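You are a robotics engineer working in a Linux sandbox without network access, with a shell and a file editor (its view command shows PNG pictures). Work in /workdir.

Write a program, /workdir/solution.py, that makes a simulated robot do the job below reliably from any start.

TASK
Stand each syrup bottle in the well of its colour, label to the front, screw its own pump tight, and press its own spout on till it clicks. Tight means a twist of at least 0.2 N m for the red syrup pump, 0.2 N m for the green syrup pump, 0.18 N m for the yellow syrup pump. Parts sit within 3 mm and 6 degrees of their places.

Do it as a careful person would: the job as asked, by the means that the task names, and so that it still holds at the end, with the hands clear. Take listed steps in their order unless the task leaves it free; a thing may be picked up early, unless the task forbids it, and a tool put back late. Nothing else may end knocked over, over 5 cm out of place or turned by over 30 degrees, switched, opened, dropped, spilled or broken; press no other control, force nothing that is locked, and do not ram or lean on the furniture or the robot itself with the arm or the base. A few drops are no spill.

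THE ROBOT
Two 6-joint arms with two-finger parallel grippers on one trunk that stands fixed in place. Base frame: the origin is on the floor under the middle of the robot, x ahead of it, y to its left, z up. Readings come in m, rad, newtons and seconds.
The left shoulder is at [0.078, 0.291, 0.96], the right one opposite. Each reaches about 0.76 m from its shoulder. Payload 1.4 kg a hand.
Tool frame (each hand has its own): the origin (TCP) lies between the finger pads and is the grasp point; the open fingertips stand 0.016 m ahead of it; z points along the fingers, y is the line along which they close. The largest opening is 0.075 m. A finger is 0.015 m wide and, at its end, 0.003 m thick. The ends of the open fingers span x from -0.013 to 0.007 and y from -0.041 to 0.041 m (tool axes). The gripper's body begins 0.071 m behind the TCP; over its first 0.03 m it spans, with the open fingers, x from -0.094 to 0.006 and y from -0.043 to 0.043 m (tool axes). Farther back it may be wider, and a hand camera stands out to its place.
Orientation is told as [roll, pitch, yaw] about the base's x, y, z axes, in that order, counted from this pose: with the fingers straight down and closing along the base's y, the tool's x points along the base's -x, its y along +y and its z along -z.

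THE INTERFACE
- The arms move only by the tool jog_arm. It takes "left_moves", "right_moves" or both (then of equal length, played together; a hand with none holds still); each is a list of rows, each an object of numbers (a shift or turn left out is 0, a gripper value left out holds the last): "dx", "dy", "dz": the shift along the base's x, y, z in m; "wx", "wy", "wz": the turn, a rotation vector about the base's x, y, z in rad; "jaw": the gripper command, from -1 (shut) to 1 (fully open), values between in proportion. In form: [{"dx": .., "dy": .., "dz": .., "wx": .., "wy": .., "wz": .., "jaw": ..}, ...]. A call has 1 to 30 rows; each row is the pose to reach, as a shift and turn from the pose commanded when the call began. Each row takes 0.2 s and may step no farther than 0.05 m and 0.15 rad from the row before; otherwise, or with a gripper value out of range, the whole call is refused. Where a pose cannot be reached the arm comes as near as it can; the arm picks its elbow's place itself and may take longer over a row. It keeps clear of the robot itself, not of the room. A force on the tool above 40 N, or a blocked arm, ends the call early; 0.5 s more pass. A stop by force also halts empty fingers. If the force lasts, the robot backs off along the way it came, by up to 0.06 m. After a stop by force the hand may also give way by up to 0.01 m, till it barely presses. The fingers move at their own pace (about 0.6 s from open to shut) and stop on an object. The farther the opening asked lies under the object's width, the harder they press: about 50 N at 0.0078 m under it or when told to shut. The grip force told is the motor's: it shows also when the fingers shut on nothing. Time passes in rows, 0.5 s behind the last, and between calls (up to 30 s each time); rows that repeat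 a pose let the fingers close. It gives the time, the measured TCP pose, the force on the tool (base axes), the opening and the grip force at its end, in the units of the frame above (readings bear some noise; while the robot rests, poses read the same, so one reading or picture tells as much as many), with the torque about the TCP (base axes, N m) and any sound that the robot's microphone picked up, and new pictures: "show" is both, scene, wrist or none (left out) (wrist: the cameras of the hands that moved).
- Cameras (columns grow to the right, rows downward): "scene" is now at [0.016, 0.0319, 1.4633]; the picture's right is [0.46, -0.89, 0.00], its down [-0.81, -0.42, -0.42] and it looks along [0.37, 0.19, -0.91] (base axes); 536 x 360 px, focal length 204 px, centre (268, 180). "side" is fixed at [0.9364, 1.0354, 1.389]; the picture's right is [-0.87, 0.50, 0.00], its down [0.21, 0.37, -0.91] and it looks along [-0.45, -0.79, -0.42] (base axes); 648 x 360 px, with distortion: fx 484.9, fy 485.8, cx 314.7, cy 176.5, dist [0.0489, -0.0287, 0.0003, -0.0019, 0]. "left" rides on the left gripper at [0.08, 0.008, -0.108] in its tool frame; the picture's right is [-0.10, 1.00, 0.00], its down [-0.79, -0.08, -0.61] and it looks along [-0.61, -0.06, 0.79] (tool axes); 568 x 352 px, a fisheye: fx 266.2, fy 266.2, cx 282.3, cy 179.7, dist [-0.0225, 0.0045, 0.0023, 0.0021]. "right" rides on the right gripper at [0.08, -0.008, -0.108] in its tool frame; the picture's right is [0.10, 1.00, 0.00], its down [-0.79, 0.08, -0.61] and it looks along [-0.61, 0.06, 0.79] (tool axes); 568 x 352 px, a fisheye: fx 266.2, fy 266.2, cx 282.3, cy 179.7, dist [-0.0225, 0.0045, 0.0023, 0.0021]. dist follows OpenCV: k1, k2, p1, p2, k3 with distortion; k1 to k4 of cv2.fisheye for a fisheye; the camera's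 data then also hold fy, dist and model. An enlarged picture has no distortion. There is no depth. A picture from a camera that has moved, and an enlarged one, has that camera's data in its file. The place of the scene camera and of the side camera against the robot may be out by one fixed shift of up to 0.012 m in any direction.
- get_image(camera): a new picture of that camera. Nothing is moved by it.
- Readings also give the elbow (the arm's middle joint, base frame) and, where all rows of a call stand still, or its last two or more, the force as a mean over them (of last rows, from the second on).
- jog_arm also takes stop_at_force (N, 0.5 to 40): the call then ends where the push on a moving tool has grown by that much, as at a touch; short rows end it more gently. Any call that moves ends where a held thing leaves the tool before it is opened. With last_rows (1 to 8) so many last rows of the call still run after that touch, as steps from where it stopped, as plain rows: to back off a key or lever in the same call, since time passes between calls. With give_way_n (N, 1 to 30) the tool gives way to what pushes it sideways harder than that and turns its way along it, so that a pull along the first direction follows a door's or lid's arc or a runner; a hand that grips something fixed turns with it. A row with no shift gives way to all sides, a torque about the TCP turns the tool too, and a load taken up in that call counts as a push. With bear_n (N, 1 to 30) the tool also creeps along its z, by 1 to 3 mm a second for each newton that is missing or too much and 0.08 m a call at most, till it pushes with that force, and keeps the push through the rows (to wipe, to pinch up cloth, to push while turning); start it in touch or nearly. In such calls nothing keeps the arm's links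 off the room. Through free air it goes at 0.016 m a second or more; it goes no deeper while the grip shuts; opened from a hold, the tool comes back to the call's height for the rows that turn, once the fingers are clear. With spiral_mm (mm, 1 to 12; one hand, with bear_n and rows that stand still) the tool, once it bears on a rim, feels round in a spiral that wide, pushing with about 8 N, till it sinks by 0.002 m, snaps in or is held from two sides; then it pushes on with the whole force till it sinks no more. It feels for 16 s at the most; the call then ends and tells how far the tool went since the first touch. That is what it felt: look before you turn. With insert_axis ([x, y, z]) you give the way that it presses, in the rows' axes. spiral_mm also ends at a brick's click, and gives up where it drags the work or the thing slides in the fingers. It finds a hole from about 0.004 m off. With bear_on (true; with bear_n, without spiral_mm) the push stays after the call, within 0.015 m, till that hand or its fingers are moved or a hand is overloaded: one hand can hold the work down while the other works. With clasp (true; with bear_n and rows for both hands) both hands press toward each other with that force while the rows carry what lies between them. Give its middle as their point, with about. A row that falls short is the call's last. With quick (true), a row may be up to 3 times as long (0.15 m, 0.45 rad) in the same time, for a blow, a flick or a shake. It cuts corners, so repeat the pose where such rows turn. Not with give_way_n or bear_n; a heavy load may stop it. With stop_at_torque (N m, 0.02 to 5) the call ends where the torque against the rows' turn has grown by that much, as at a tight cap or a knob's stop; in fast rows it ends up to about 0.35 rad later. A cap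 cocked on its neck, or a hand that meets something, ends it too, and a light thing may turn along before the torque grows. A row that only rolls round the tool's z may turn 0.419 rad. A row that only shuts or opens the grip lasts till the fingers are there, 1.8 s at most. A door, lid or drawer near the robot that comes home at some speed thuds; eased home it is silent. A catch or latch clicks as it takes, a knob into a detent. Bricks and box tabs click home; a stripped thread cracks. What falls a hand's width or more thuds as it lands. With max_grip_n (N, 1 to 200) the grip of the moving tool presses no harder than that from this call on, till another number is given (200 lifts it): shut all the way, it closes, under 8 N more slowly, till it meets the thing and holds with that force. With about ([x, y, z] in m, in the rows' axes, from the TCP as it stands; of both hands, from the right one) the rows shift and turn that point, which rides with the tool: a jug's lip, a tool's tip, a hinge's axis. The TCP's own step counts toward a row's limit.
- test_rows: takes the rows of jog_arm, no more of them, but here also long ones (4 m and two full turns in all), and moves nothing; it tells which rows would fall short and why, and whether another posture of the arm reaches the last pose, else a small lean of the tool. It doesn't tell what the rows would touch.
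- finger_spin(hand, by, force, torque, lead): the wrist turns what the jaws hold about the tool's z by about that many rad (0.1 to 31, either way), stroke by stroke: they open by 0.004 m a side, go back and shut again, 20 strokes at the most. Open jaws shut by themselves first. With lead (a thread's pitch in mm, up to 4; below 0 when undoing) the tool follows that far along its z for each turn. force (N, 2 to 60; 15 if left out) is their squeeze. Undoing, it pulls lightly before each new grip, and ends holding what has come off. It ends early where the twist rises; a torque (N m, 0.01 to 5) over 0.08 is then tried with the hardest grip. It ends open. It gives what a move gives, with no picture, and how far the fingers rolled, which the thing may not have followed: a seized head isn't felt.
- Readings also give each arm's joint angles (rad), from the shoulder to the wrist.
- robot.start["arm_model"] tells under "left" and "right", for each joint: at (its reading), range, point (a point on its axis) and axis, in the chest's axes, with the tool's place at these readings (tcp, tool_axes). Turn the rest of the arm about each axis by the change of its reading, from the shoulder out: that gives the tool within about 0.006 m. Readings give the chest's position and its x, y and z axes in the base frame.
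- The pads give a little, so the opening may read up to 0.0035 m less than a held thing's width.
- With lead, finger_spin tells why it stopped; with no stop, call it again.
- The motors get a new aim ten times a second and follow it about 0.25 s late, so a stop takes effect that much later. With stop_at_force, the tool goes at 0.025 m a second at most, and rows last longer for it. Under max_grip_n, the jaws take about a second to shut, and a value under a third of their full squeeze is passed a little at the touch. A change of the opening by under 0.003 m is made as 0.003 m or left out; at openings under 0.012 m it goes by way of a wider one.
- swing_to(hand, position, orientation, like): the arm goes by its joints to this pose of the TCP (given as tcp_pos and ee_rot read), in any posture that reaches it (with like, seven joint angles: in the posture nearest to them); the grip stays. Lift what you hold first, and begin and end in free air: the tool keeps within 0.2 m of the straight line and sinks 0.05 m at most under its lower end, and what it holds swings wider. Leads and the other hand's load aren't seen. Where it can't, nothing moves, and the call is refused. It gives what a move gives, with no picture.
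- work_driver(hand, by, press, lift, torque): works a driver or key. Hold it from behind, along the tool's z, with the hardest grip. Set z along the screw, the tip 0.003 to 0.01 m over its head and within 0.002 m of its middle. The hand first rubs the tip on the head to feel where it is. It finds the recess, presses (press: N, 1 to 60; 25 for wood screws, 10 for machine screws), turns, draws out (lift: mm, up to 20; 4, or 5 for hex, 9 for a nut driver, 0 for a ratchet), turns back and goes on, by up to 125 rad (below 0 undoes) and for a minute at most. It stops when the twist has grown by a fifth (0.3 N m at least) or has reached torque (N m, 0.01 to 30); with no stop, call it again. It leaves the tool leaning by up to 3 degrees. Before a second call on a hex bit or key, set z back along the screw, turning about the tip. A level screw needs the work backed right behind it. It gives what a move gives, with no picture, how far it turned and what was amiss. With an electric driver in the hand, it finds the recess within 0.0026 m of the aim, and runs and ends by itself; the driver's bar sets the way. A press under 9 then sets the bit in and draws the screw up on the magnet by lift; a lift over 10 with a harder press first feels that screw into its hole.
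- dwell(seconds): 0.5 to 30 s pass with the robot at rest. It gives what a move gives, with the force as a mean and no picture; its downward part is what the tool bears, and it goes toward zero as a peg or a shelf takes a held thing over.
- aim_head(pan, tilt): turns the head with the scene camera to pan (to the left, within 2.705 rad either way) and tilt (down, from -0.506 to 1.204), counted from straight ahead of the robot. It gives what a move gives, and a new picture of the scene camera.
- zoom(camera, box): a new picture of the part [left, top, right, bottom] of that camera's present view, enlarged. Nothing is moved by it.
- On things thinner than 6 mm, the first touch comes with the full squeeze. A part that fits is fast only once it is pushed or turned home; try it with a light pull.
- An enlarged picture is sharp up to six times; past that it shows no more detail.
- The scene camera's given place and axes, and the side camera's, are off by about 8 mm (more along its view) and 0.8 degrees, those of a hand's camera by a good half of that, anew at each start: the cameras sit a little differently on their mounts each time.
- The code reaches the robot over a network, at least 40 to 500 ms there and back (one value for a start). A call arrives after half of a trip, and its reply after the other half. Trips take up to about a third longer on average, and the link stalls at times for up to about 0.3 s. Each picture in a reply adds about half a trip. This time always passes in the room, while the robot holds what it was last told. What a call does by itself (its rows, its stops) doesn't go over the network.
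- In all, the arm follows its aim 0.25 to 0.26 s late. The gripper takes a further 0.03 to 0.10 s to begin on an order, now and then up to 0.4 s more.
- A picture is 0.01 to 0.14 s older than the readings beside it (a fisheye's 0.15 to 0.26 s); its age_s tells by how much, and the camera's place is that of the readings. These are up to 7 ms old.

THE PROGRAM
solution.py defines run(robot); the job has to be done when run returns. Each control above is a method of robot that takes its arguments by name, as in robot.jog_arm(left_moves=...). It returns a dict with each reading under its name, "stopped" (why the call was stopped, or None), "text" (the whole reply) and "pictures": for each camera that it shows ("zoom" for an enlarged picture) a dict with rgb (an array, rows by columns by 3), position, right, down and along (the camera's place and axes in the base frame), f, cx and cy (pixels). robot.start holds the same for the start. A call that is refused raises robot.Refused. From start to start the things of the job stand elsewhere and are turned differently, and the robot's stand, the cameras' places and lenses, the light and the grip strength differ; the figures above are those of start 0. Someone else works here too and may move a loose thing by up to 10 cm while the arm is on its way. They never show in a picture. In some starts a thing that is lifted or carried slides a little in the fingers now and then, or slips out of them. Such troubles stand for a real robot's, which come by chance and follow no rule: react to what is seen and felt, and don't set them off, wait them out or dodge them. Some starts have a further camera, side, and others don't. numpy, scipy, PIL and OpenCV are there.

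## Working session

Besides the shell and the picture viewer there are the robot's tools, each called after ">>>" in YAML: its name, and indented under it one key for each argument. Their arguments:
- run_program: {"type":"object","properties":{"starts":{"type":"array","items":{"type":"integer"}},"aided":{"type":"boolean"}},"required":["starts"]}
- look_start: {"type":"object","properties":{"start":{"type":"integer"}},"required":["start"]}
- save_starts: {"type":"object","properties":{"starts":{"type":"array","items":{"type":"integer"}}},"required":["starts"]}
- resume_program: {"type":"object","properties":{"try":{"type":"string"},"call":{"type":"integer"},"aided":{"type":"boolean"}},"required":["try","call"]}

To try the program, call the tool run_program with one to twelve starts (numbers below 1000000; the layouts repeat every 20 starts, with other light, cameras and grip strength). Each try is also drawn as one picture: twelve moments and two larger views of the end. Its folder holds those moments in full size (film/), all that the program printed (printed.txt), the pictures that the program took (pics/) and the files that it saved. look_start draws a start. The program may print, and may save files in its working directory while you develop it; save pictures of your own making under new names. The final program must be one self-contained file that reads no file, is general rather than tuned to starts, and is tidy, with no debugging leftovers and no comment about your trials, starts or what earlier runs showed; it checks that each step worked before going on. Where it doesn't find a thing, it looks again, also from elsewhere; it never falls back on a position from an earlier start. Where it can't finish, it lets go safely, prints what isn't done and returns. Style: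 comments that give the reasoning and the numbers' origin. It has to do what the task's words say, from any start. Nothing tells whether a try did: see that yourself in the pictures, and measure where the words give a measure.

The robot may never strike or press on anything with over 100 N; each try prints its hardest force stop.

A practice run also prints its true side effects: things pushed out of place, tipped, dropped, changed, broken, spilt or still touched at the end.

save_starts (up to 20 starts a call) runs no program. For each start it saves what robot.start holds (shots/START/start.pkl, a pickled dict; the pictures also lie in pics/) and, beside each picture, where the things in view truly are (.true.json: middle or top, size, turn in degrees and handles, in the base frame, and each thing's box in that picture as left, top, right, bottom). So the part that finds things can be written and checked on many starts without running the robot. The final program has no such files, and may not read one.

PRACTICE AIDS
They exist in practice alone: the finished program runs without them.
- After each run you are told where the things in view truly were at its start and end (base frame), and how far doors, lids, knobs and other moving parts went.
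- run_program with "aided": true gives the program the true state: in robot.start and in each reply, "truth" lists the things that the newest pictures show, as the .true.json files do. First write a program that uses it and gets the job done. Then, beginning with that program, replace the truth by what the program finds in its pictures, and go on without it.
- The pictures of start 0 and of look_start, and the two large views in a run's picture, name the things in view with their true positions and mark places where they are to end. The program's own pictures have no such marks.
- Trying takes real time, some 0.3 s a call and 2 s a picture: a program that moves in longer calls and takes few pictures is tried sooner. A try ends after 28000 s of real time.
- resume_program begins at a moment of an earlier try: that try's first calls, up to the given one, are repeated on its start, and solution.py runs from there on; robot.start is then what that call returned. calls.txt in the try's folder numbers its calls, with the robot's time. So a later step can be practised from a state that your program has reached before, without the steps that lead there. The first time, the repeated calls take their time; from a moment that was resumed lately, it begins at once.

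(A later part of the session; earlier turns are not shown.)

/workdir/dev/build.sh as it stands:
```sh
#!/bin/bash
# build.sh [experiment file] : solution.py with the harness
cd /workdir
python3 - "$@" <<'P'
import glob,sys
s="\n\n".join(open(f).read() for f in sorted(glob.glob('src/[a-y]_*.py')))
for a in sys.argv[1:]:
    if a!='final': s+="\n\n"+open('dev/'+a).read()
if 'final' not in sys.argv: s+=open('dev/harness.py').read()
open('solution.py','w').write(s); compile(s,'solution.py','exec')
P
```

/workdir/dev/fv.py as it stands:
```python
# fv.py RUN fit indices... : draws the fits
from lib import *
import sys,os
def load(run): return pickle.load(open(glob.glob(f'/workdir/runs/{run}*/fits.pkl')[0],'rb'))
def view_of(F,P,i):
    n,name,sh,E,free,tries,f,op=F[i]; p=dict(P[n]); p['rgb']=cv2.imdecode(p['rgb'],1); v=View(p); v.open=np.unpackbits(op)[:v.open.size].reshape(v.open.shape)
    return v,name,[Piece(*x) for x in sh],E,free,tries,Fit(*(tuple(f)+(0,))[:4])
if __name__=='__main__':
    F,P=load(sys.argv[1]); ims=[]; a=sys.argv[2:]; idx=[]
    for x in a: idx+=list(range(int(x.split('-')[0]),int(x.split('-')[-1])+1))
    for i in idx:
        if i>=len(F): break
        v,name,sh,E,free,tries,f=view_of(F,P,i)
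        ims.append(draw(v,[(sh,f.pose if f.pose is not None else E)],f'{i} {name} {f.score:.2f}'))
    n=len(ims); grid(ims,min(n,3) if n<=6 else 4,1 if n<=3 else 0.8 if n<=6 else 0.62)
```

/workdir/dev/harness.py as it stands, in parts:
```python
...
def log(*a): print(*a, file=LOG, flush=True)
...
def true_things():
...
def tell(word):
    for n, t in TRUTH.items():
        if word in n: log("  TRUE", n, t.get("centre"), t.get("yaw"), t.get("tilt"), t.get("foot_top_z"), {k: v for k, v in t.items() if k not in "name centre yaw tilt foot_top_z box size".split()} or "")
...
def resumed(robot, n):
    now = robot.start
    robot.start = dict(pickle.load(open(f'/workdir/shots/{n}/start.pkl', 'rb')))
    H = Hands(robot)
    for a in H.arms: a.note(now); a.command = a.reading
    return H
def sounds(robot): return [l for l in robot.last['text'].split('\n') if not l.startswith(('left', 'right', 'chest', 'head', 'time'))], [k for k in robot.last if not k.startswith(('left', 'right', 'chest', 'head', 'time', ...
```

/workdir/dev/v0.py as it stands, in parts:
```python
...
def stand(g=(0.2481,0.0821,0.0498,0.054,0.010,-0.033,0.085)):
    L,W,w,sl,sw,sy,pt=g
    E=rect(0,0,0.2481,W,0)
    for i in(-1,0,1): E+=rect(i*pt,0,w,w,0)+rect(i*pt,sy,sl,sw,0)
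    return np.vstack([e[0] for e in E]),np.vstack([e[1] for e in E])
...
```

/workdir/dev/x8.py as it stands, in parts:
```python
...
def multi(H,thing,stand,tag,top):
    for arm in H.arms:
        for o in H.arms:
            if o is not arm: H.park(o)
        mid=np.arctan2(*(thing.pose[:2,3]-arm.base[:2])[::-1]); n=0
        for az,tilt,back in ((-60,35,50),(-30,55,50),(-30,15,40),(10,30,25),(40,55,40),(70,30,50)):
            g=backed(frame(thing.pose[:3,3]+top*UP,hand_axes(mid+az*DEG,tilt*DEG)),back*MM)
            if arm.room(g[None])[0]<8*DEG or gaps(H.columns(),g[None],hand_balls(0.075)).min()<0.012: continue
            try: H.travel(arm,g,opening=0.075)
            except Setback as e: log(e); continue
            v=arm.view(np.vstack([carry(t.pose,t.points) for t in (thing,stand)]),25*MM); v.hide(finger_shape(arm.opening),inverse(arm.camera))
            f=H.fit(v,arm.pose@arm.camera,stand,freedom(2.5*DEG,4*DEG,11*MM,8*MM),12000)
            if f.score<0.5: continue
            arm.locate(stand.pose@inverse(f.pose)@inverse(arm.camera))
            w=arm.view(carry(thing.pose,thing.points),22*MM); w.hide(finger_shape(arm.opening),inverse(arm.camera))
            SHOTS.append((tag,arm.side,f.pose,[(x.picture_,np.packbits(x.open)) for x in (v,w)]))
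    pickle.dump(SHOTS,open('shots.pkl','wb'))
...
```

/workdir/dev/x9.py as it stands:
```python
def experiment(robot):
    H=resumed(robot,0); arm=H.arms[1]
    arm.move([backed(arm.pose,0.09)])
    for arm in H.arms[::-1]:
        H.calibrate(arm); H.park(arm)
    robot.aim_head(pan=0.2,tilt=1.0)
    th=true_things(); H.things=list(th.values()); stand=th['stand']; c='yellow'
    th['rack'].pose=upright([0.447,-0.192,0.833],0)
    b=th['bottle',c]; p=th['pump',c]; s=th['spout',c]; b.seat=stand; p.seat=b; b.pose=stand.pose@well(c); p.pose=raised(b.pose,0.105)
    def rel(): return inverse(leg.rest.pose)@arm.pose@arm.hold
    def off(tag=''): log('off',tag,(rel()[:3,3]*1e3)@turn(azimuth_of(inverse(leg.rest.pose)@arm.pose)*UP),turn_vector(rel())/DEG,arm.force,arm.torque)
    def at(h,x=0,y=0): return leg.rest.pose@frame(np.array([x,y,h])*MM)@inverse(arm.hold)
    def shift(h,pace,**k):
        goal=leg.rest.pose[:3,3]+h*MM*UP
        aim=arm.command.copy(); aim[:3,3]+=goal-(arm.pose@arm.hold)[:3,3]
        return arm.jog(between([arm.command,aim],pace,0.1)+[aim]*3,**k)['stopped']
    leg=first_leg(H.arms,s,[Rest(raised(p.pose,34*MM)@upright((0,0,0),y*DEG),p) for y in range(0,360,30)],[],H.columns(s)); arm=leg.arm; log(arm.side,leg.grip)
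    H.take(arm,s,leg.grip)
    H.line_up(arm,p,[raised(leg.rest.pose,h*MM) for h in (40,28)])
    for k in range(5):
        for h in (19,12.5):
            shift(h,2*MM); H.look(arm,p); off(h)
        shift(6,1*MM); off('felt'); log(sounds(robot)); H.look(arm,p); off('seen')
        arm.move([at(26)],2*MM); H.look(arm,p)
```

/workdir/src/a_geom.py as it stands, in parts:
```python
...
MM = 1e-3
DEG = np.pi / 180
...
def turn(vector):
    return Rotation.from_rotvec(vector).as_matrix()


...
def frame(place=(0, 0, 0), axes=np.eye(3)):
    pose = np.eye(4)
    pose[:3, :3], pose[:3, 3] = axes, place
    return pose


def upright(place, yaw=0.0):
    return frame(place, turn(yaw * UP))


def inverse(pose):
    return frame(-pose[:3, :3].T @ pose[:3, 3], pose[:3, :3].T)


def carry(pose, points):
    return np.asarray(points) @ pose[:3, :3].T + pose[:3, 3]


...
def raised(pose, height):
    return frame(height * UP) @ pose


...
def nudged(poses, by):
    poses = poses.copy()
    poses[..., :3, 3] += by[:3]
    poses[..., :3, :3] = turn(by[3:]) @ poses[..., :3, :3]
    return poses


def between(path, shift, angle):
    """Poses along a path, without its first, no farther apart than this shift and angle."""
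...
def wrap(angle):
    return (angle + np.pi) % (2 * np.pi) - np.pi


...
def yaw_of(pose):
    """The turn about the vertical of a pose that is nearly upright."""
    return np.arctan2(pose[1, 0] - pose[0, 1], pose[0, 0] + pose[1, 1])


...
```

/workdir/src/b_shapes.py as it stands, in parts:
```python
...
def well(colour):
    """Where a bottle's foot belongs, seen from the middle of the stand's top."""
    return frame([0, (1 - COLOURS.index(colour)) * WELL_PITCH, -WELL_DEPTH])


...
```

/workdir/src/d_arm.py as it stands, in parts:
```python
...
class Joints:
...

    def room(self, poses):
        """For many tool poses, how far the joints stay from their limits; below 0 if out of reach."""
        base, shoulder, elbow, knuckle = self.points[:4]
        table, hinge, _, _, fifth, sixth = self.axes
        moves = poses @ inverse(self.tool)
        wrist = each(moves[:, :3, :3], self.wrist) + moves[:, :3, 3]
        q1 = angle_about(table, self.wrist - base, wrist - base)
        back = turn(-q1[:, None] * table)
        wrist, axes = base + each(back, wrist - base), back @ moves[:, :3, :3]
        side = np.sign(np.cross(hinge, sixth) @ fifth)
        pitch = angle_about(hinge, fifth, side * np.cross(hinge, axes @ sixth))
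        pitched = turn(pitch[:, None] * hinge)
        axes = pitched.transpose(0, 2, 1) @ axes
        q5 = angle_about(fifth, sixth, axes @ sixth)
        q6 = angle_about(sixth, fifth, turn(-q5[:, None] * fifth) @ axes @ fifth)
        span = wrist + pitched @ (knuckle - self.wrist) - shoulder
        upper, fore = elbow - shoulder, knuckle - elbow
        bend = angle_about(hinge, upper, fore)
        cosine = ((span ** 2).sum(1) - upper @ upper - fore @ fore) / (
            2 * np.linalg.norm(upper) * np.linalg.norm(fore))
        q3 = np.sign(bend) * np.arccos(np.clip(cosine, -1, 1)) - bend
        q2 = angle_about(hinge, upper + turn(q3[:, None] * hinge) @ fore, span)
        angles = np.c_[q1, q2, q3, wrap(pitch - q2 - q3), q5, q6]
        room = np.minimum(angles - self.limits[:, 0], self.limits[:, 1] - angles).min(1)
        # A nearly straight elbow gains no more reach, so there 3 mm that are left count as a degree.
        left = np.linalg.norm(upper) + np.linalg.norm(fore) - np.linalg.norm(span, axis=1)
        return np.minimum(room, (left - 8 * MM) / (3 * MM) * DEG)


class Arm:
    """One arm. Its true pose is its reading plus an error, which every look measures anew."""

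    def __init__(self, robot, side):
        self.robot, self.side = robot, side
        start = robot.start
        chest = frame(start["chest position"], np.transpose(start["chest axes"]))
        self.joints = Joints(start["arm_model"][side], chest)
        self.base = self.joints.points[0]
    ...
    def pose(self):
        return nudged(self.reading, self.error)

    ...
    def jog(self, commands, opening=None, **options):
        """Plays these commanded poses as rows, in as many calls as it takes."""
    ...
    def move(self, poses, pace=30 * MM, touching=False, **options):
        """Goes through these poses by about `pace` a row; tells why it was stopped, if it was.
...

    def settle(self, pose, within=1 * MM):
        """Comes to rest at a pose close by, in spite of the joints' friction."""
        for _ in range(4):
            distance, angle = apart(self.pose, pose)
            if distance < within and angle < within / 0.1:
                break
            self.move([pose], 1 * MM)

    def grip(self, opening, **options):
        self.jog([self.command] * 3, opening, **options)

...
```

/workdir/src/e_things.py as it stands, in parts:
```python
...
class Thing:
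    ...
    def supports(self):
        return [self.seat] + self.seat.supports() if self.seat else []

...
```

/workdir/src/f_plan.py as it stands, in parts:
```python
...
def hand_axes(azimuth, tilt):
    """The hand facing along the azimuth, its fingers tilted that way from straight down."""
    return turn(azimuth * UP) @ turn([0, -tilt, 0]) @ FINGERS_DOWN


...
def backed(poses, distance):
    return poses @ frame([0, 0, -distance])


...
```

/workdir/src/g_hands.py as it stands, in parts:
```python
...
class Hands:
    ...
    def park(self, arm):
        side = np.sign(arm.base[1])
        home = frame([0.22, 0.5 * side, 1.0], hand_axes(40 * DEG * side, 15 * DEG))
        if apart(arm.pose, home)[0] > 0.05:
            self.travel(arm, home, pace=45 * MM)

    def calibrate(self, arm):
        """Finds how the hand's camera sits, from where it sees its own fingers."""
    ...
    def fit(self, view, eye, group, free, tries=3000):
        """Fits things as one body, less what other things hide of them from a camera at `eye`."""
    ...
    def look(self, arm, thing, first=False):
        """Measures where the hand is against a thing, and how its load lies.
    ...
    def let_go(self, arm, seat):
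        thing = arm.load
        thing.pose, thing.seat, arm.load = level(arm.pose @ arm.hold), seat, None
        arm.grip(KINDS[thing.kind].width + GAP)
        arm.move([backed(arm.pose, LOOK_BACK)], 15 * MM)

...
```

```bash
cd /workdir; cat dev/x7.py; grep -v "^  #" runs/021_start0/log.txt | cut -c1-170 | head -70
```

```text
def jac(arm,q):
    J=arm.joints; T=np.eye(4); cols=[]
    for p,a,d in zip(J.points,J.axes,q):
        cols.append((carry(T,p),T[:3,:3]@a)); T=T@frame(p)@frame((0,0,0),turn(a*d))@frame(-p)
    T=T@J.tool
    return T,np.array([np.r_[np.cross(a,T[:3,3]-p),a] for p,a in cols]).T
def experiment(robot):
    H=Hands(robot); arm=H.arms[0]
    global log
    out=log; log=lambda *a:None
    P=frame([0.46,0.15,0.95],hand_axes(-30*DEG,25*DEG))
    arm.move([P]); arm.move([P])
    qs=lambda r:np.delete(np.array(r['left_joint angles']),2)
    q0=np.delete(np.array(robot.start['arm_model']['left']['at']),2)
    q=qs(robot.last)-q0; T,J=jac(arm,q); out(offset(T,arm.reading)); Ji=np.linalg.inv(J); C=arm.command; R0=arm.reading; rec=[]
    for j in range(6):
        step=(0.1,0.1,0.1,0.2,0.2,0.3)[j]*DEG; row=[]
        for k in list(range(1,9))+list(range(7,-9,-1))+list(range(-7,1)):
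            dq=np.eye(6)[j]*k*step
            c=nudged(C,offset(T,jac(arm,q+dq)[0]))
            r=arm.jog([c]*3); e=(Ji@offset(R0,arm.reading)-dq)/DEG; rec.append((dq,qs(r),arm.reading,e)); row.append(e)
        out('joint',j,'step',step/DEG); out(np.array(row).T.round(2))
    pickle.dump(rec,open('rec.pkl','wb'))
[-0. -0. -0. -0.  0. -0.]
joint 0 step 0.1
[[-0.11 -0.01 -0.16 -0.07 -0.16 -0.06 -0.03 -0.13 -0.01 -0.06 -0.1   0.   -0.07 -0.06 -0.09 -0.23 -0.13 -0.03 -0.15 -0.05  0.05  0.14  0.19  0.16  0.06  0.07  0.05  0.02 
 [-0.01 -0.01  0.03  0.02 -0.01 -0.01 -0.07 -0.07 -0.06 -0.04 -0.03 -0.05 -0.06  0.01 -0.05  0.03  0.06  0.06  0.05  0.05  0.01 -0.   -0.    0.01  0.01  0.07  0.08  0.07 
 [ 0.03  0.22  0.16  0.27  0.22  0.18  0.33  0.35  0.34  0.24  0.2   0.25  0.35  0.24  0.32  0.18  0.15  0.15  0.23  0.23  0.52  0.53  0.53  0.48  0.48  0.38  0.39  0.37 
 [-0.02 -0.23 -0.19 -0.28 -0.32 -0.28 -0.37 -0.39 -0.39 -0.31 -0.27 -0.3  -0.39 -0.34 -0.34 -0.28 -0.27 -0.27 -0.33 -0.33 -0.72 -0.72 -0.72 -0.62 -0.62 -0.58 -0.6  -0.58 
 [-0.01  0.12 -0.01 -0.03 -0.04 -0.03 -0.03 -0.03 -0.02 -0.03 -0.1  -0.1  -0.13 -0.17 -0.27 -0.31 -0.31 -0.31 -0.39 -0.39 -0.24 -0.25 -0.27 -0.27 -0.27 -0.22 -0.23 -0.25 
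 [-0.01  0.02 -0.03 -0.07 -0.04 -0.02 -0.   -0.    0.01 -0.02 -0.05 -0.04  0.01 -0.07 -0.3  -0.25 -0.26 -0.26 -0.3  -0.3  -0.19 -0.2  -0.24 -0.26 -0.26 -0.16 -0.19 -0.23 
joint 1 step 0.1
[[-0.07 -0.11 -0.12 -0.09 -0.04 -0.04 -0.05 -0.04 -0.08 -0.07 -0.02 -0.01 -0.07 -0.02 -0.02 -0.02 -0.02  0.02 -0.01  0.01 -0.01  0.01  0.02  0.05  0.04 -0.   -0.02 -0.   
 [ 0.06 -0.13 -0.11 -0.15 -0.28 -0.15 -0.09 -0.18 -0.16 -0.03  0.09  0.2   0.34  0.41  0.51  0.54  0.64  0.69  0.02  0.17  0.27  0.35  0.44  0.56  0.43  0.36  0.28  0.2  
 [-0.13  0.21  0.16  0.34  0.41  0.31  0.32  0.33  0.42  0.38  0.26  0.28 -0.02 -0.2  -0.2  -0.2  -0.2  -0.17  0.59  0.46  0.42  0.32  0.05 -0.24 -0.22 -0.16 -0.12  0.13 
 [-0.56 -0.75 -0.59 -0.67 -0.7  -0.6  -0.6  -0.62 -0.74 -0.73 -0.64 -0.73 -0.58 -0.54 -0.54 -0.59 -0.59 -0.69 -0.8  -0.71 -0.67 -0.83 -0.79 -0.7  -0.69 -0.65 -0.71 -0.69 
 [-0.3  -0.31 -0.33 -0.24 -0.27 -0.24 -0.22 -0.21 -0.25 -0.24 -0.22 -0.23 -0.27 -0.21 -0.21 -0.23 -0.23 -0.24 -0.27 -0.3  -0.27 -0.29 -0.33 -0.23 -0.24 -0.35 -0.36 -0.3  
 [-0.28 -0.32 -0.35 -0.23 -0.29 -0.2  -0.23 -0.21 -0.25 -0.24 -0.19 -0.17 -0.22 -0.27 -0.27 -0.26 -0.26 -0.22 -0.24 -0.32 -0.23 -0.29 -0.27 -0.22 -0.23 -0.28 -0.3  -0.3  
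joint 2 step 0.1
[[ 0.04 -0.05 -0.06 -0.08 -0.1  -0.13 -0.13 -0.05 -0.05  0.05  0.04  0.02 -0.   -0.07  0.03  0.01  0.09  0.07  0.01 -0.04  0.04  0.03 -0.   -0.01 -0.01 -0.01 -0.05  0.03 
 [-0.15 -0.12 -0.19 -0.12 -0.16 -0.18 -0.18 -0.14  0.06  0.09  0.06  0.07  0.03  0.11  0.    0.02  0.11  0.12  0.3   0.29  0.29  0.17  0.22  0.31  0.24  0.08  0.21  0.1  
 [ 0.24  0.26  0.39  0.23  0.18  0.42  0.32  0.31  0.03 -0.11  0.03  0.09  0.23 -0.05  0.2   0.28  0.02  0.1  -0.12 -0.22  0.05  0.31  0.25 -0.1  -0.07  0.44  0.44  0.63 
 [-0.72 -0.7  -0.76 -0.71 -0.72 -0.78 -0.78 -0.74 -0.62 -0.66 -0.67 -0.64 -0.75 -0.61 -0.77 -0.76 -0.69 -0.68 -0.64 -0.56 -0.6  -0.77 -0.66 -0.58 -0.65 -0.81 -0.68 -0.7  
 [-0.3  -0.32 -0.2  -0.2  -0.21 -0.35 -0.35 -0.28 -0.29 -0.23 -0.24 -0.24 -0.27 -0.33 -0.35 -0.36 -0.25 -0.25 -0.3  -0.31 -0.28 -0.28 -0.3  -0.26 -0.26 -0.28 -0.29 -0.23 
 [-0.29 -0.28 -0.19 -0.21 -0.23 -0.39 -0.39 -0.32 -0.32 -0.21 -0.22 -0.23 -0.25 -0.3  -0.3  -0.32 -0.23 -0.25 -0.29 -0.28 -0.26 -0.22 -0.25 -0.28 -0.28 -0.2  -0.26 -0.21 
joint 3 step 0.2
[[-0.   -0.   -0.03 -0.   -0.03 -0.05  0.01 -0.09 -0.1  -0.06 -0.01  0.05  0.03 -0.08 -0.1  -0.07 -0.08 -0.06 -0.03 -0.05 -0.07 -0.02  0.08  0.12  0.18  0.    0.03  0.03 
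 [ 0.14  0.14  0.32  0.22  0.21  0.2   0.22  0.17  0.19  0.18  0.26  0.12  0.16  0.3   0.24  0.27  0.31  0.3   0.26  0.34  0.3   0.31  0.25  0.3   0.19  0.16  0.17  0.15 
 [ 0.26  0.26 -0.31 -0.15  0.15  0.46  0.05  0.06 -0.01  0.14 -0.04  0.46  0.41 -0.06  0.01 -0.03 -0.12 -0.24  0.03 -0.37 -0.27 -0.19 -0.02 -0.09  0.14  0.46 -0.01  0.04 
 [-0.84 -1.04 -0.74 -1.   -1.2  -1.28 -0.92 -1.09 -0.84 -0.66 -0.36 -0.63 -0.42  0.04  0.12 -0.02  0.17  0.38 -0.05  0.17  0.2   0.03 -0.13  0.09 -0.34 -0.58 -0.75 -0.98 
 [-0.28 -0.28 -0.27 -0.26 -0.28 -0.29 -0.28 -0.28 -0.28 -0.25 -0.28 -0.27 -0.28 -0.28 -0.31 -0.24 -0.26 -0.27 -0.31 -0.25 -0.28 -0.36 -0.24 -0.25 -0.24 -0.37 -0.28 -0.28 
 [-0.24 -0.24 -0.28 -0.25 -0.3  -0.24 -0.3  -0.3  -0.3  -0.27 -0.33 -0.27 -0.29 -0.28 -0.29 -0.23 -0.24 -0.22 -0.26 -0.25 -0.26 -0.3  -0.19 -0.2  -0.14 -0.27 -0.16 -0.16 
joint 4 step 0.2
[[-0.05  0.01 -0.05 -0.1   0.05 -0.1  -0.01 -0.1   0.03  0.03 -0.08  0.04  0.11  0.06  0.05  0.06  0.17 -0.07 -0.07  0.04 -0.02  0.02 -0.12  0.02 -0.05 -0.05  0.02 -0.12 
 [ 0.28  0.25  0.28  0.31  0.34  0.16  0.1   0.24  0.16  0.16  0.17  0.16  0.16  0.2   0.19  0.2   0.2   0.23  0.23  0.25  0.06  0.12  0.21  0.25  0.25  0.25  0.2   0.11 
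 [-0.04  0.   -0.04 -0.04 -0.12  0.23  0.3   0.05  0.33  0.33  0.32  0.32  0.32  0.02  0.01 -0.   -0.01 -0.06 -0.08 -0.13  0.45  0.42  0.27  0.03  0.01  0.01  0.1   0.33 
 [-1.02 -1.04 -1.04 -1.05 -0.98 -1.15 -1.18 -0.96 -1.11 -1.11 -1.08 -1.09 -1.09 -0.98 -0.96 -0.96 -0.95 -0.91 -0.89 -0.86 -1.03 -1.03 -0.9  -0.89 -0.88 -0.88 -0.91 -0.99 
 [-0.47 -0.58 -0.76 -0.98 -0.61 -0.85 -0.87 -1.07 -0.83 -0.63 -0.56 -0.33 -0.15 -0.03  0.16  0.37  0.54 -0.05  0.15  0.35  0.27  0.26  0.05  0.37  0.19 -0.01 -0.23 -0.43 
 [-0.24 -0.29 -0.24 -0.29 -0.2  -0.29 -0.26 -0.29 -0.24 -0.24 -0.28 -0.22 -0.27 -0.24 -0.26 -0.24 -0.3  -0.27 -0.27 -0.27 -0.34 -0.31 -0.35 -0.25 -0.21 -0.21 -0.26 -0.28 
joint 5 step 0.3
[[-0.06  0.1  -0.03 -0.02 -0.07 -0.02 -0.08 -0.06 -0.06 -0.07  0.02  0.03  0.    0.02  0.01  0.01  0.05 -0.01 -0.    0.02  0.07  0.07 -0.04 -0.01  0.04  0.03 -0.03  0.01 
 [ 0.07  0.18  0.11  0.11  0.13  0.15  0.18  0.21  0.23  0.18  0.09  0.21  0.21  0.22  0.18  0.13  0.1   0.2   0.14  0.16  0.17  0.17  0.12  0.06  0.25  0.27  0.13  0.15 
 [ 0.38 -0.04  0.51  0.48  0.39  0.21  0.26  0.19  0.14  0.21  0.32  0.15 -0.12 -0.14  0.08  0.11  0.19  0.02  0.16  0.16  0.11  0.11  0.14  0.19 -0.15 -0.2   0.26  0.21 
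 [-0.98 -0.84 -0.9  -0.87 -0.91 -0.88 -0.83 -0.8  -0.77 -0.84 -0.93 -0.81 -0.81 -0.82 -0.81 -0.85 -0.96 -0.81 -0.86 -0.86 -0.85 -0.85 -0.81 -0.88 -0.72 -0.69 -0.82 -0.79 
 [-0.99 -0.71 -0.77 -0.76 -0.86 -0.8  -0.86 -0.85 -0.85 -0.87 -0.77 -0.52 -0.59 -0.52 -0.56 -0.58 -0.58 -0.62 -0.48 -0.56 -0.49 -0.49 -0.58 -0.53 -0.51 -0.51 -0.62 -0.61 
 [-0.68 -0.82 -0.81 -1.09 -1.07 -0.95 -0.96 -1.24 -0.94 -0.64 -0.36 -0.05 -0.02  0.3   0.21  0.26  0.45 -0.08  0.27  0.28  0.    0.3   0.4   0.01 -0.25 -0.55 -0.82 -1.08 
```

```bash
cd /workdir; grep -E "^off" runs/025_start0/log.txt | cut -c1-150 | tail -8; cd dev; python3 fv.py 025 18 21 6
```

```text
off 19 [-0.64  0.42 23.64] [ 0.6   0.06 -0.61] [0.6 0.7 0.9] [-0.01  0.01  0.02]
off 12.5 [-1.06  0.07 15.12] [0.44 0.25 0.  ] [0.3 0.  1.1] [-0.01  0.05  0.  ]
off felt [ 3.81 -0.89  8.55] [ 0.27 -0.87 -0.3 ] [ 0.2 -0.3  5. ] [0.   0.02 0.01]
off seen [-0.25  0.26  9.02] [ 0.16 -1.07 -0.15] [ 0.2 -0.3  5. ] [0.   0.02 0.01]
off 19 [-3.52 -2.   13.58] [-0.46  1.31 -1.03] [1.  1.5 0.5] [ 0.01 -0.03 -0.02]
off 12.5 [ 0.02 -0.68 15.94] [-0.31  0.74 -0.27] [-0.4 -0.8 -0.8] [0.01 0.01 0.02]
off felt [ 0.46 -0.07  6.88] [-0.22  0.48 -0.3 ] [ 0.1 -0.9  0.9] [-0.02  0.06  0.03]
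off seen [0.93 0.57 7.35] [-0.29  0.62 -0.23] [ 0.1 -0.9  0.9] [-0.02  0.06  0.03]
```

View /workdir/tmp/a.png

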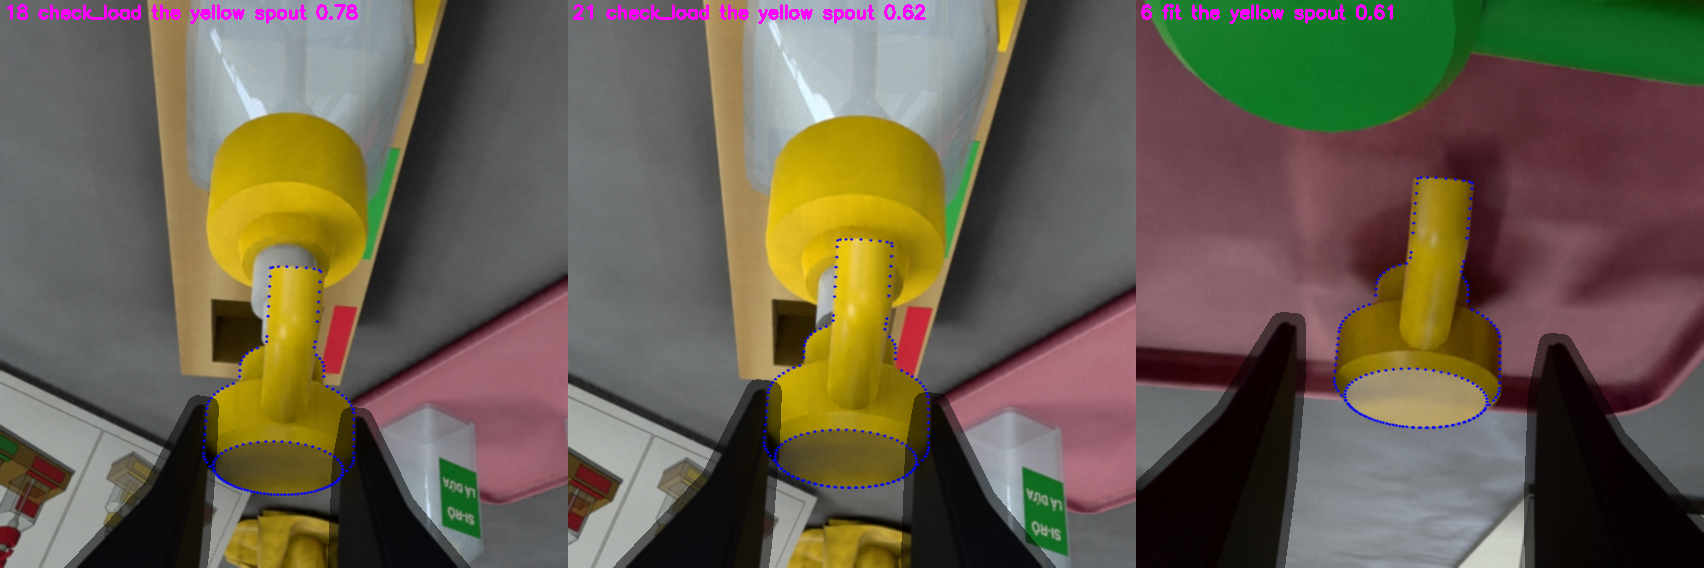

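```bash
cd /workdir; python3 - <<'E'
s=open('dev/x9.py').read(); m=open('dev/x8.py').read(); m=m[:m.index('def experiment')]
s=s[:s.index("    for k in range(5)")]+'''    for h in (19,12.5):
        shift(h,2*MM); H.look(arm,p); off(h)
    shift(5,1*MM); H.look(arm,p); off('in')
    line=arm.reading[:3,3].copy()
    for k in range(12):
        aim=arm.command.copy(); aim[:2,3]+=0.7*(line-arm.reading[:3,3])[:2]; aim[2,3]-=2*MM
        arm.jog(between([arm.command,aim],1*MM,0.1)+[aim]*2); snd=sounds(robot)
        seen=H.look(arm,p); off(k); log('off    pump',(inverse(p.pose)@seen)[:3,3]*1e3,'drift',(arm.reading[:3,3]-line)*1e3,'cmd',(arm.command[:3,3]-line)*1e3,snd)
        if snd[0] or snd[1] or arm.force[2]>32: break
    arm.jog([nudged(arm.reading,arm.lag)]*4)
    H.let_go(arm,p); log('off',(inverse(p.pose)@s.pose)[:3,3]*1e3); s.pose=leg.rest.pose; log('off yaw',yaw_of(inverse(stand.pose)@s.pose)/DEG)
    multi(H,s,stand,'spout',0.015); tell('yellow')
'''
open('dev/x10.py','w').write(m+s)
E
dev/build.sh x10.py
```

```text
(no output)
```

>>> resume_program:
  try: "018_start0"
  call: 192
  aided: true

```text
start 0: the program ran to its end; ended at 459 s after 70 calls; force stops 0; side effects: syrup spout yellow is still touched; picture: runs/026_start0/film.png
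truly, at the start (base frame, m): syrup stand middle [0.437, 0.131, 0.749], turned -140.0 degrees; red syrup bottle middle [0.436, 0.424, 0.794], turned -83.0 degrees; green syrup bottle middle [0.531, 0.356, 0.794], turned -83.0 degrees; yellow syrup bottle middle [0.363, 0.334, 0.794], turned -83.0 degrees; red syrup pump middle [0.532, -0.193, 0.807], turned -90.0 degrees; red pump spout middle [0.36, -0.108, 0.745], turned -90.0 degrees; green syrup pump middle [0.362, -0.192, 0.807], turned -90.0 degrees; green pump spout middle [0.473, -0.108, 0.745], turned 173.0 degrees; yellow syrup pump middle [0.447, -0.192, 0.807], turned -90.0 degrees; yellow pump spout middle [0.53, -0.109, 0.745], turned -90.0 degrees; syrup bottle tray middle [0.442, 0.384, 0.735], turned -83.0 degrees; syrup pump tray middle [0.448, -0.15, 0.781], turned -90.0 degrees
truly, at the end (base frame, m): syrup stand middle [0.437, 0.131, 0.749], turned -140.0 degrees; red syrup bottle middle [0.436, 0.424, 0.794], turned -83.0 degrees; green syrup bottle middle [0.531, 0.356, 0.794], turned -83.0 degrees; yellow syrup bottle middle [0.374, 0.078, 0.8], turned -140.0 degrees; red syrup pump middle [0.533, -0.193, 0.807], turned -90.0 degrees; red pump spout middle [0.361, -0.108, 0.745], turned -90.0 degrees; green syrup pump middle [0.363, -0.192, 0.807], turned -90.0 degrees; green pump spout middle [0.473, -0.108, 0.745], turned 173.0 degrees; yellow syrup pump middle [0.375, 0.079, 0.819], turned -29.0 degrees; yellow pump spout middle [0.366, 0.072, 0.89], turned -49.0 degrees; syrup pump tray middle [0.448, -0.15, 0.781], turned -90.0 degrees; syrup bottle tray middle [0.442, 0.384, 0.735], turned -83.0 degrees; syrup bar leaflet middle [0.774, 0.134, 0.863], turned -95.0 degrees
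CRASH EG, 2 * DEG, 0.8 * MM, 2 * MM)
  File "solution.py", line 972, in sight
    self.check_load(arm, view)
    ~~~~~~~~~~~~~~~^^^^^^^^^^^
  File "solution.py", line 959, in check_load
    raise Setback(f"{load} is not seen in the fingers")
<run_path>.Setback: the yellow spout is not seen in the fingers
```

```bash
cd /workdir; grep -E "^off|TRUE" runs/026_start0/log.txt | cut -c1-250
```

```text
off 19 [ 0.61  0.03 18.88] [-0.17  0.19 -0.21] [-0.2 -0.2  0.5] [-0.01  0.01 -0.02]
off 12.5 [-0.32 -0.11 12.44] [-0.23  0.36  0.6 ] [-0.2  0.   0.4] [-0.04  0.02 -0.03]
off in [2.23 0.01 6.94] [ 0.15 -1.2   0.79] [ 0.  -0.8  6.2] [-0.02  0.   -0.02]
off 0 [1.37 0.03 8.53] [-0.06 -2.15  0.82] [-0.6 -0.4  7.7] [ 0.02 -0.03  0.01]
off    pump [-0.07 -0.01  0.35] drift [ 2.32  1.35 -0.19] cmd [-0.3  -1.83 -5.22] ([], [])
off 1 [1.56 0.07 8.46] [-0.04 -2.68  0.79] [-0.7 -1.3  9.9] [ 0.   -0.03 -0.01]
off    pump [-0.01 -0.15  0.31] drift [ 2.24  1.8  -0.46] cmd [-1.93 -2.77 -7.22] ([], [])
off 2 [1.78 0.09 7.99] [ 0.03 -3.66  0.7 ] [-1.  -1.7 11.6] [0.03 0.   0.  ]
off    pump [-0.08  0.09  0.3 ] drift [ 2.29  1.79 -1.15] cmd [-3.49 -4.03 -9.22] ([], [])
off 3 [ 2.71 -0.03  0.26] [-0.39 -1.04  0.97] [ 0.4 -0.3  5.6] [-0.02  0.03 -0.02]
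off    pump [ 0.07 -0.7   0.32] drift [-3.   -2.32 -8.61] cmd [ -5.1   -5.28 -11.22] ([], [])
off 4 [2.71 0.07 0.28] [-0.45 -1.1   1.  ] [-2.2 -1.2  5.9] [-0.06  0.02 -0.01]
off    pump [ 0.13 -0.56  0.31] drift [-2.37 -2.38 -9.37] cmd [ -3.    -3.66 -13.22] ([], [])
off 5 [3.19 0.25 0.42] [-0.03 -2.59  0.96] [-2.1 -3.1  7.5] [-0.06  0.1   0.02]
off    pump [ 0.1  -0.03 -0.01] drift [ 0.84  1.06 -9.2 ] cmd [ -1.34  -2.   -15.22] ([], [])
off 6 [3.66 0.36 0.18] [ 0.2  -2.94  0.95] [-1.2 -2.8 10.4] [-0.09  0.09  0.02]
off    pump [ 0.17 -0.02  0.13] drift [ 2.04  1.84 -9.33] cmd [ -1.93  -2.74 -17.22] ([], [])
off 7 [3.63 0.31 0.01] [ 0.24 -3.43  0.89] [-1.  -1.3 13.3] [-0.04  0.05  0.03]
off    pump [ 0.07  0.45 -0.2 ] drift [ 2.51  2.32 -9.99] cmd [ -3.36  -4.02 -19.22] ([], [])
```

```bash
cd /workdir; tail -12 runs/026_start0/calls.txt | cut -c1-300; grep -E "^  #(5[0-9]|6[0-9]) " runs/026_start0/log.txt | cut -c1-200; grep -il "click" runs/*/*.txt; cd dev; python3 fv.py 026 22 37 52
```

```text
251 450.2 s jog_arm
252 450.3 s zoom
253 450.9 s zoom
254 452.8 s jog_arm
255 452.9 s zoom
256 453.6 s zoom
257 455.5 s jog_arm
258 455.6 s zoom
259 456.2 s zoom
260 458.4 s jog_arm
261 458.5 s zoom
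262 459.3 s zoom
  #50 t442 r n5 to [-1.57 -1.26 -2.  ] [0. 0. 0.]  at [380.6  72.3 907.5] w26.4 F [-1.0, -1.7, 11.6] T [0.03, 0.0, 0.0]  
  #53 t444 r n5 to [-1.61 -1.26 -2.  ] [0. 0. 0.]  at [375.4  68.1 900. ] w26.4 F [0.4, -0.3, 5.6] T [-0.02, 0.03, -0.02]  
  #56 t447 r n6 to [ 2.1   1.62 -2.  ] [0. 0. 0.]  at [375.9  68.1 899.2] w26.4 F [-2.2, -1.2, 5.9] T [-0.06, 0.02, -0.01]  
  #59 t450 r n6 to [ 1.66  1.66 -2.  ] [0. 0. 0.]  at [378.9  71.8 899.4] w26.4 F [-2.1, -3.1, 7.5] T [-0.06, 0.1, 0.02]  
  #62 t453 r n5 to [-0.59 -0.74 -2.  ] [0. 0. 0.]  at [380.3  72.3 899.2] w26.4 F [-1.2, -2.8, 10.4] T [-0.09, 0.09, 0.02]  
  #65 t456 r n5 to [-1.43 -1.29 -2.  ] [0. 0. 0.]  at [380.3  72.9 898.5] w26.4 F [-1.0, -1.3, 13.3] T [-0.04, 0.05, 0.03]  
  #68 t458 r n6 to [-1.76 -1.63 -2.  ] [0. 0. 0.]  at [380.4  73.3 898.4] w26.4 F [-0.6, -1.7, 13.9] T [-0.08, 0.03, 0.03]  
```

View /workdir/tmp/a.png

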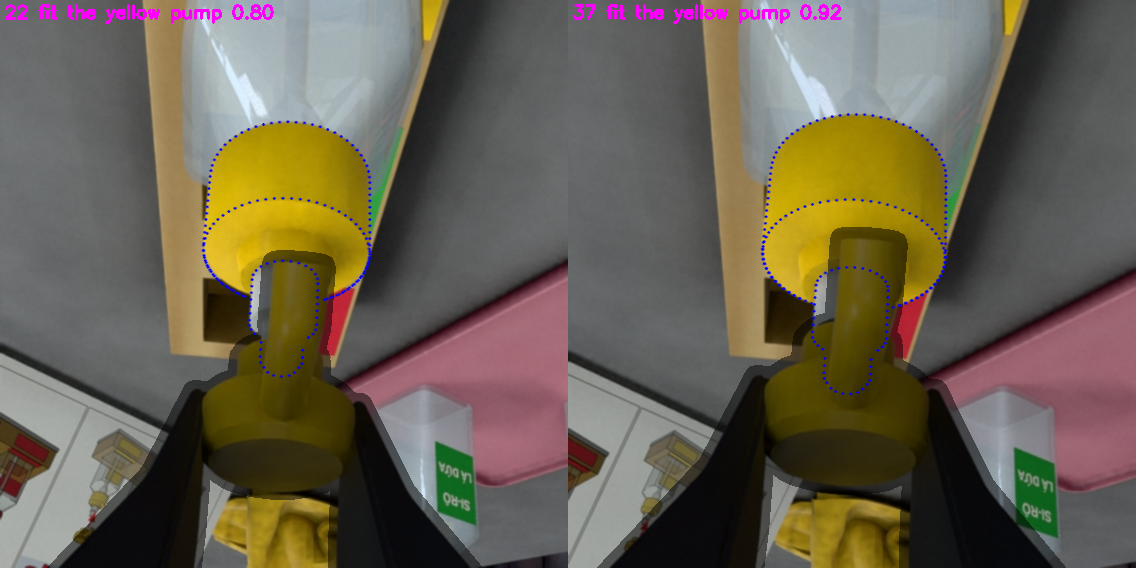

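```bash
cd /workdir; python3 - <<'E'
p='src/d_arm.py'; s=open(p).read()
s=s.replace('''    def room(self, poses):
        """For many tool poses, how far the joints stay from their limits; below 0 if out of reach."""
''','''    def solve(self, poses):
        """For many tool poses, the joints' turns since the start and the reach that is left."""
''')
a=s.index("        angles = np.c_[q1"); b=s.index("class Arm")
s=s[:a]+'''        return (np.c_[q1, q2, q3, wrap(pitch - q2 - q3), q5, q6],
                np.linalg.norm(upper) + np.linalg.norm(fore) - np.linalg.norm(span, axis=1))

    def room(self, poses):
        """For many tool poses, how far the joints stay from their limits; below 0 if out of reach."""
        angles, reach = self.solve(poses)
        room = np.minimum(angles - self.limits[:, 0], self.limits[:, 1] - angles).min(1)
        # A nearly straight elbow gains no more reach, so there 3 mm that are left count as a degree.
        return np.minimum(room, (reach - 8 * MM) / (3 * MM) * DEG)

    def jacobian(self, pose):
        """The tool's shift and turn for a turn of each joint."""
        moved, columns = np.eye(4), []
        for point, axis, angle in zip(self.points, self.axes, self.solve(pose[None])[0][0]):
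            now = moved[:3, :3] @ axis
            columns.append(np.r_[np.cross(now, pose[:3, 3] - carry(moved, point)), now])
            moved = moved @ frame(point, turn(angle * axis)) @ frame(-point)
        return np.transpose(columns)


'''+s[b:]
open(p,'w').write(s)
E
cat > dev/x11.py <<'E'
def experiment(robot):
    H=Hands(robot); arm=H.arms[1]; rec=[]
    for x,y,az,tilt in ((0.42,-0.37,-10,30),(0.36,-0.37,40,35),(0.40,-0.37,-60,15)):
        P=frame([x,y,0.80],hand_axes(az*DEG,tilt*DEG))
        arm.move([raised(P,0.05),P],opening=0); arm.move([P])
        C=arm.command
        for d in ((0,0,-40),(0,0,-55),(0,0,-62),(0,0,-68),(-8,0,-72),(-14,0,-74),(-8,8,-72),(-8,-8,-72),(-8,0,-60),(0,0,-30)):
            c=frame(np.array(d)*MM)@C
            r=arm.jog(between([arm.command,c],3*MM,0.1)+[c]*3)
            if not r['stopped']:
                J=arm.joints.jacobian(arm.reading); q=arm.joints.solve(np.array([arm.reading,arm.command]))[0]
                rec.append((q[0]-q[1],J.T@np.r_[arm.force,arm.torque],J,arm.force))
        arm.move([raised(P,0.05)])
    dq=np.array([r[0] for r in rec]); tau=np.array([r[1] for r in rec]); g=np.repeat(np.eye(3),10,0)[:len(rec)]
    for j in range(6):
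        A=np.c_[dq[:,j],g]; x=np.linalg.lstsq(A,tau[:,j],rcond=None)[0]
        print(j,x,'resid',np.std(tau[:,j]-A@x),'range',np.ptp(tau[:,j]))
    print(np.array([r[3] for r in rec])[:,2])
E
dev/build.sh x11.py
```

```text
(no output)
```

>>> run_program:
  starts: [0]
  aided: true

```text
start 0: the program ran to its end; ended at 85 s after 39 calls; force stops 14, the hardest at 54 N; side effects: none; picture: runs/027_start0/film.png
truly, at the start (base frame, m): syrup stand middle [0.437, 0.131, 0.749], turned -140.0 degrees; red syrup bottle middle [0.436, 0.424, 0.794], turned -83.0 degrees; green syrup bottle middle [0.531, 0.356, 0.794], turned -83.0 degrees; yellow syrup bottle middle [0.363, 0.334, 0.794], turned -83.0 degrees; red syrup pump middle [0.532, -0.193, 0.807], turned -90.0 degrees; red pump spout middle [0.36, -0.108, 0.745], turned -90.0 degrees; green syrup pump middle [0.362, -0.192, 0.807], turned -90.0 degrees; green pump spout middle [0.473, -0.108, 0.745], turned 173.0 degrees; yellow syrup pump middle [0.447, -0.192, 0.807], turned -90.0 degrees; yellow pump spout middle [0.53, -0.109, 0.745], turned -90.0 degrees; syrup bottle tray middle [0.442, 0.384, 0.735], turned -83.0 degrees; syrup pump tray middle [0.448, -0.15, 0.781], turned -90.0 degrees
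truly, at the end (base frame, m): syrup stand middle [0.437, 0.131, 0.749], turned -140.0 degrees; red syrup bottle middle [0.436, 0.424, 0.794], turned -83.0 degrees; green syrup bottle middle [0.531, 0.356, 0.794], turned -83.0 degrees; yellow syrup bottle middle [0.363, 0.334, 0.794], turned -83.0 degrees; red syrup pump middle [0.532, -0.193, 0.807], turned -90.0 degrees; red pump spout middle [0.36, -0.108, 0.745], turned -90.0 degrees; green syrup pump middle [0.362, -0.192, 0.807], turned -90.0 degrees; green pump spout middle [0.473, -0.108, 0.745], turned 173.0 degrees; yellow syrup pump middle [0.447, -0.192, 0.807], turned -90.0 degrees; yellow pump spout middle [0.53, -0.109, 0.745], turned -90.0 degrees; syrup pump tray middle [0.448, -0.15, 0.781], turned -90.0 degrees; striped tea towel middle [0.721, -0.282, 0.753], its own corners [[0.765, -0.164, 0.731], [0.721, -0.301, 0.731], [0.646, -0.362, 0.731], [0.778, -0.278, 0.765]], 20% lying open; syrup bottle tray middle [0.442, 0.384, 0.735], turned -83.0 degrees
0 [-18.22  -0.31  -0.33   0.  ] resid 0.6712064147755271 range 2.55897
1 [186.47  -2.32  -8.2    0.  ] resid 2.4568065008801248 range 9.743423953356137
2 [50.26 -0.74 -1.47  0.  ] resid 0.9607278901894758 range 3.7195148618239307
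3 [16.93  0.27  0.12  0.  ] resid 0.25171482087563474 range 1.4190958998473227
4 [-3.27 -0.08 -0.15  0.  ] resid 0.10534051394299568 range 0.3720329937179182
5 [4.84 0.03 0.01 0.  ] resid 0.06048885025751127 range 0.37334397616431614
[ 1.3  1.1 23.7 18.9 -1.2  0.7  5.2 31.5 31.1 -1.4  0.5  6.5 28.5 33.1 29.6 -0.9]
```

```bash
cd /workdir; cat > dev/x11.py <<'E'
def experiment(robot):
    H=Hands(robot); arm=H.arms[1]; rec=[]
    for n,(x,y,az,tilt) in enumerate(((0.46,-0.37,-10,30),(0.36,-0.37,40,35),(0.40,-0.37,-60,15))):
        P=frame([x,y,0.80],hand_axes(az*DEG,tilt*DEG))
        arm.move([raised(P,0.05),P],opening=0); arm.move([P])
        while arm.force[2]<5: arm.jog([raised(arm.command,-2*MM)]*2)
        C=arm.command
        for d in ((0,0,4),(0,0,0),(0,0,-2),(0,0,-4),(-4,0,-6),(-8,0,-7),(-4,8,-6),(-4,-8,-6),(2,0,-4),(0,0,0),(0,0,8)):
            c=frame(np.array(d)*MM)@C
            r=arm.jog(between([arm.command,c],3*MM,0.1)+[c]*3)
            if r['stopped']: break
            J=arm.joints.jacobian(arm.reading); q=arm.joints.solve(np.array([arm.reading,arm.command]))[0]
            rec.append((q[0]-q[1],J.T@np.r_[arm.force,arm.torque],J,arm.force,n))
        arm.move([raised(P,0.05)])
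    pickle.dump(rec,open('rec.pkl','wb'))
    dq=np.array([r[0] for r in rec]); tau=np.array([r[1] for r in rec]); g=np.eye(3)[[r[4] for r in rec]]
    for j in range(6):
        A=np.c_[dq[:,j],g]; x=np.linalg.lstsq(A,tau[:,j],rcond=None)[0]
        print(j,x,'resid %.2f'%np.std(tau[:,j]-A@x),'range %.2f'%np.ptp(tau[:,j]))
    print(np.array([r[3] for r in rec])[:,2])
E
dev/build.sh x11.py
```

```text
(no output)
```

>>> run_program:
  starts: [0]
  aided: true

```text
start 0: the program ran to its end; ended at 165 s after 127 calls; force stops 0; side effects: none; picture: runs/028_start0/film.png
truly, at the start (base frame, m): syrup stand middle [0.437, 0.131, 0.749], turned -140.0 degrees; red syrup bottle middle [0.436, 0.424, 0.794], turned -83.0 degrees; green syrup bottle middle [0.531, 0.356, 0.794], turned -83.0 degrees; yellow syrup bottle middle [0.363, 0.334, 0.794], turned -83.0 degrees; red syrup pump middle [0.532, -0.193, 0.807], turned -90.0 degrees; red pump spout middle [0.36, -0.108, 0.745], turned -90.0 degrees; green syrup pump middle [0.362, -0.192, 0.807], turned -90.0 degrees; green pump spout middle [0.473, -0.108, 0.745], turned 173.0 degrees; yellow syrup pump middle [0.447, -0.192, 0.807], turned -90.0 degrees; yellow pump spout middle [0.53, -0.109, 0.745], turned -90.0 degrees; syrup bottle tray middle [0.442, 0.384, 0.735], turned -83.0 degrees; syrup pump tray middle [0.448, -0.15, 0.781], turned -90.0 degrees
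truly, at the end (base frame, m): syrup stand middle [0.437, 0.131, 0.749], turned -140.0 degrees; red syrup bottle middle [0.436, 0.424, 0.794], turned -83.0 degrees; green syrup bottle middle [0.531, 0.356, 0.794], turned -83.0 degrees; yellow syrup bottle middle [0.363, 0.334, 0.794], turned -83.0 degrees; red syrup pump middle [0.532, -0.193, 0.807], turned -90.0 degrees; red pump spout middle [0.36, -0.108, 0.745], turned -90.0 degrees; green syrup pump middle [0.362, -0.192, 0.807], turned -90.0 degrees; green pump spout middle [0.473, -0.108, 0.745], turned 173.0 degrees; yellow syrup pump middle [0.447, -0.192, 0.807], turned -90.0 degrees; yellow pump spout middle [0.53, -0.109, 0.745], turned -90.0 degrees; syrup pump tray middle [0.448, -0.15, 0.781], turned -90.0 degrees; striped tea towel middle [0.721, -0.282, 0.753], its own corners [[0.765, -0.164, 0.731], [0.721, -0.301, 0.731], [0.646, -0.362, 0.731], [0.778, -0.278, 0.765]], 20% lying open; syrup bottle tray middle [0.442, 0.384, 0.735], turned -83.0 degrees
0 [181.64   0.03  -0.8    0.24] resid 0.36 range 3.71
1 [295.56  -1.09  -0.48  -0.8 ] resid 0.98 range 8.35
2 [208.72  -0.67  -0.43  -0.4 ] resid 0.44 range 3.54
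3 [27.79 -0.11 -0.19 -0.22] resid 0.24 range 1.49
4 [15.95  0.05 -0.12  0.04] resid 0.11 range 1.01
5 [ 6.49  0.02  0.01 -0.01] resid 0.05 range 0.40
[ 1.4  6.  12.4 20.5 23.6 22.4 27.7 29.2 27.3 13.9 -0.9 -1.1  6.6 18.  27.7 31.2 30.7 31.3 23.8 29.  10.2 -1.4 -1.1  0.4  9.  15.4 23.6 23.4 19.8 20.9 17.7  8.4  0.1]
```

```bash
cd /workdir; python3 - <<'E'
p='src/d_arm.py'; s=open(p).read()
s=s.replace('''ROW = (''','''# The joints' stiffness in N m per rad, from the torque readings while pressing on a firm top.
STIFFNESS = np.array([200, 320, 220, 30, 17, 7])
ROW = (''')
s=s.replace('''    def settle(self''','''    def leaning(self, command, force):
        """The command that makes the tool, where it is, push with this force and with no other."""
        jacobian = self.joints.jacobian(self.reading)
        return nudged(command, jacobian @ (jacobian[:3].T @ force / STIFFNESS))

    def settle(self''')
open(p,'w').write(s)
m=open('dev/x8.py').read(); m=m[:m.index('def experiment')]
open('dev/x12.py','w').write(m+'''def experiment(robot):
    H=resumed(robot,0); arm=H.arms[1]
    arm.jog([raised(arm.command,0.002)]*2,0.045); arm.grip(0.045); arm.move([backed(arm.pose,0.09)])
    for arm in H.arms[::-1]:
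        H.calibrate(arm); H.park(arm)
    robot.aim_head(pan=0.2,tilt=1.0)
    th=true_things(); H.things=list(th.values()); stand=th['stand']; c='yellow'
    th['rack'].pose=upright([0.447,-0.192,0.833],0)
    b=th['bottle',c]; p=th['pump',c]; s=th['spout',c]; b.seat=stand; p.seat=b; s.seat=p; b.pose=stand.pose@well(c); p.pose=raised(b.pose,0.105)
    tell('yellow'); log(yaw_of(inverse(stand.pose)@s.pose)/DEG)
    multi(H,s,stand,'spout',0.015)
    for arm in H.arms: H.park(arm)
'''.replace("multi(H,s,stand","multi(H,s,stand"))
s=open('dev/x12.py').read()
s=s.replace("H.fit(v,arm.pose@arm.camera,stand,","H.fit(v,arm.pose@arm.camera,[stand]+thing.supports()[:-1],")
open('dev/x12.py','w').write(s)
E
dev/build.sh x12.py
```

```text
(no output)
```

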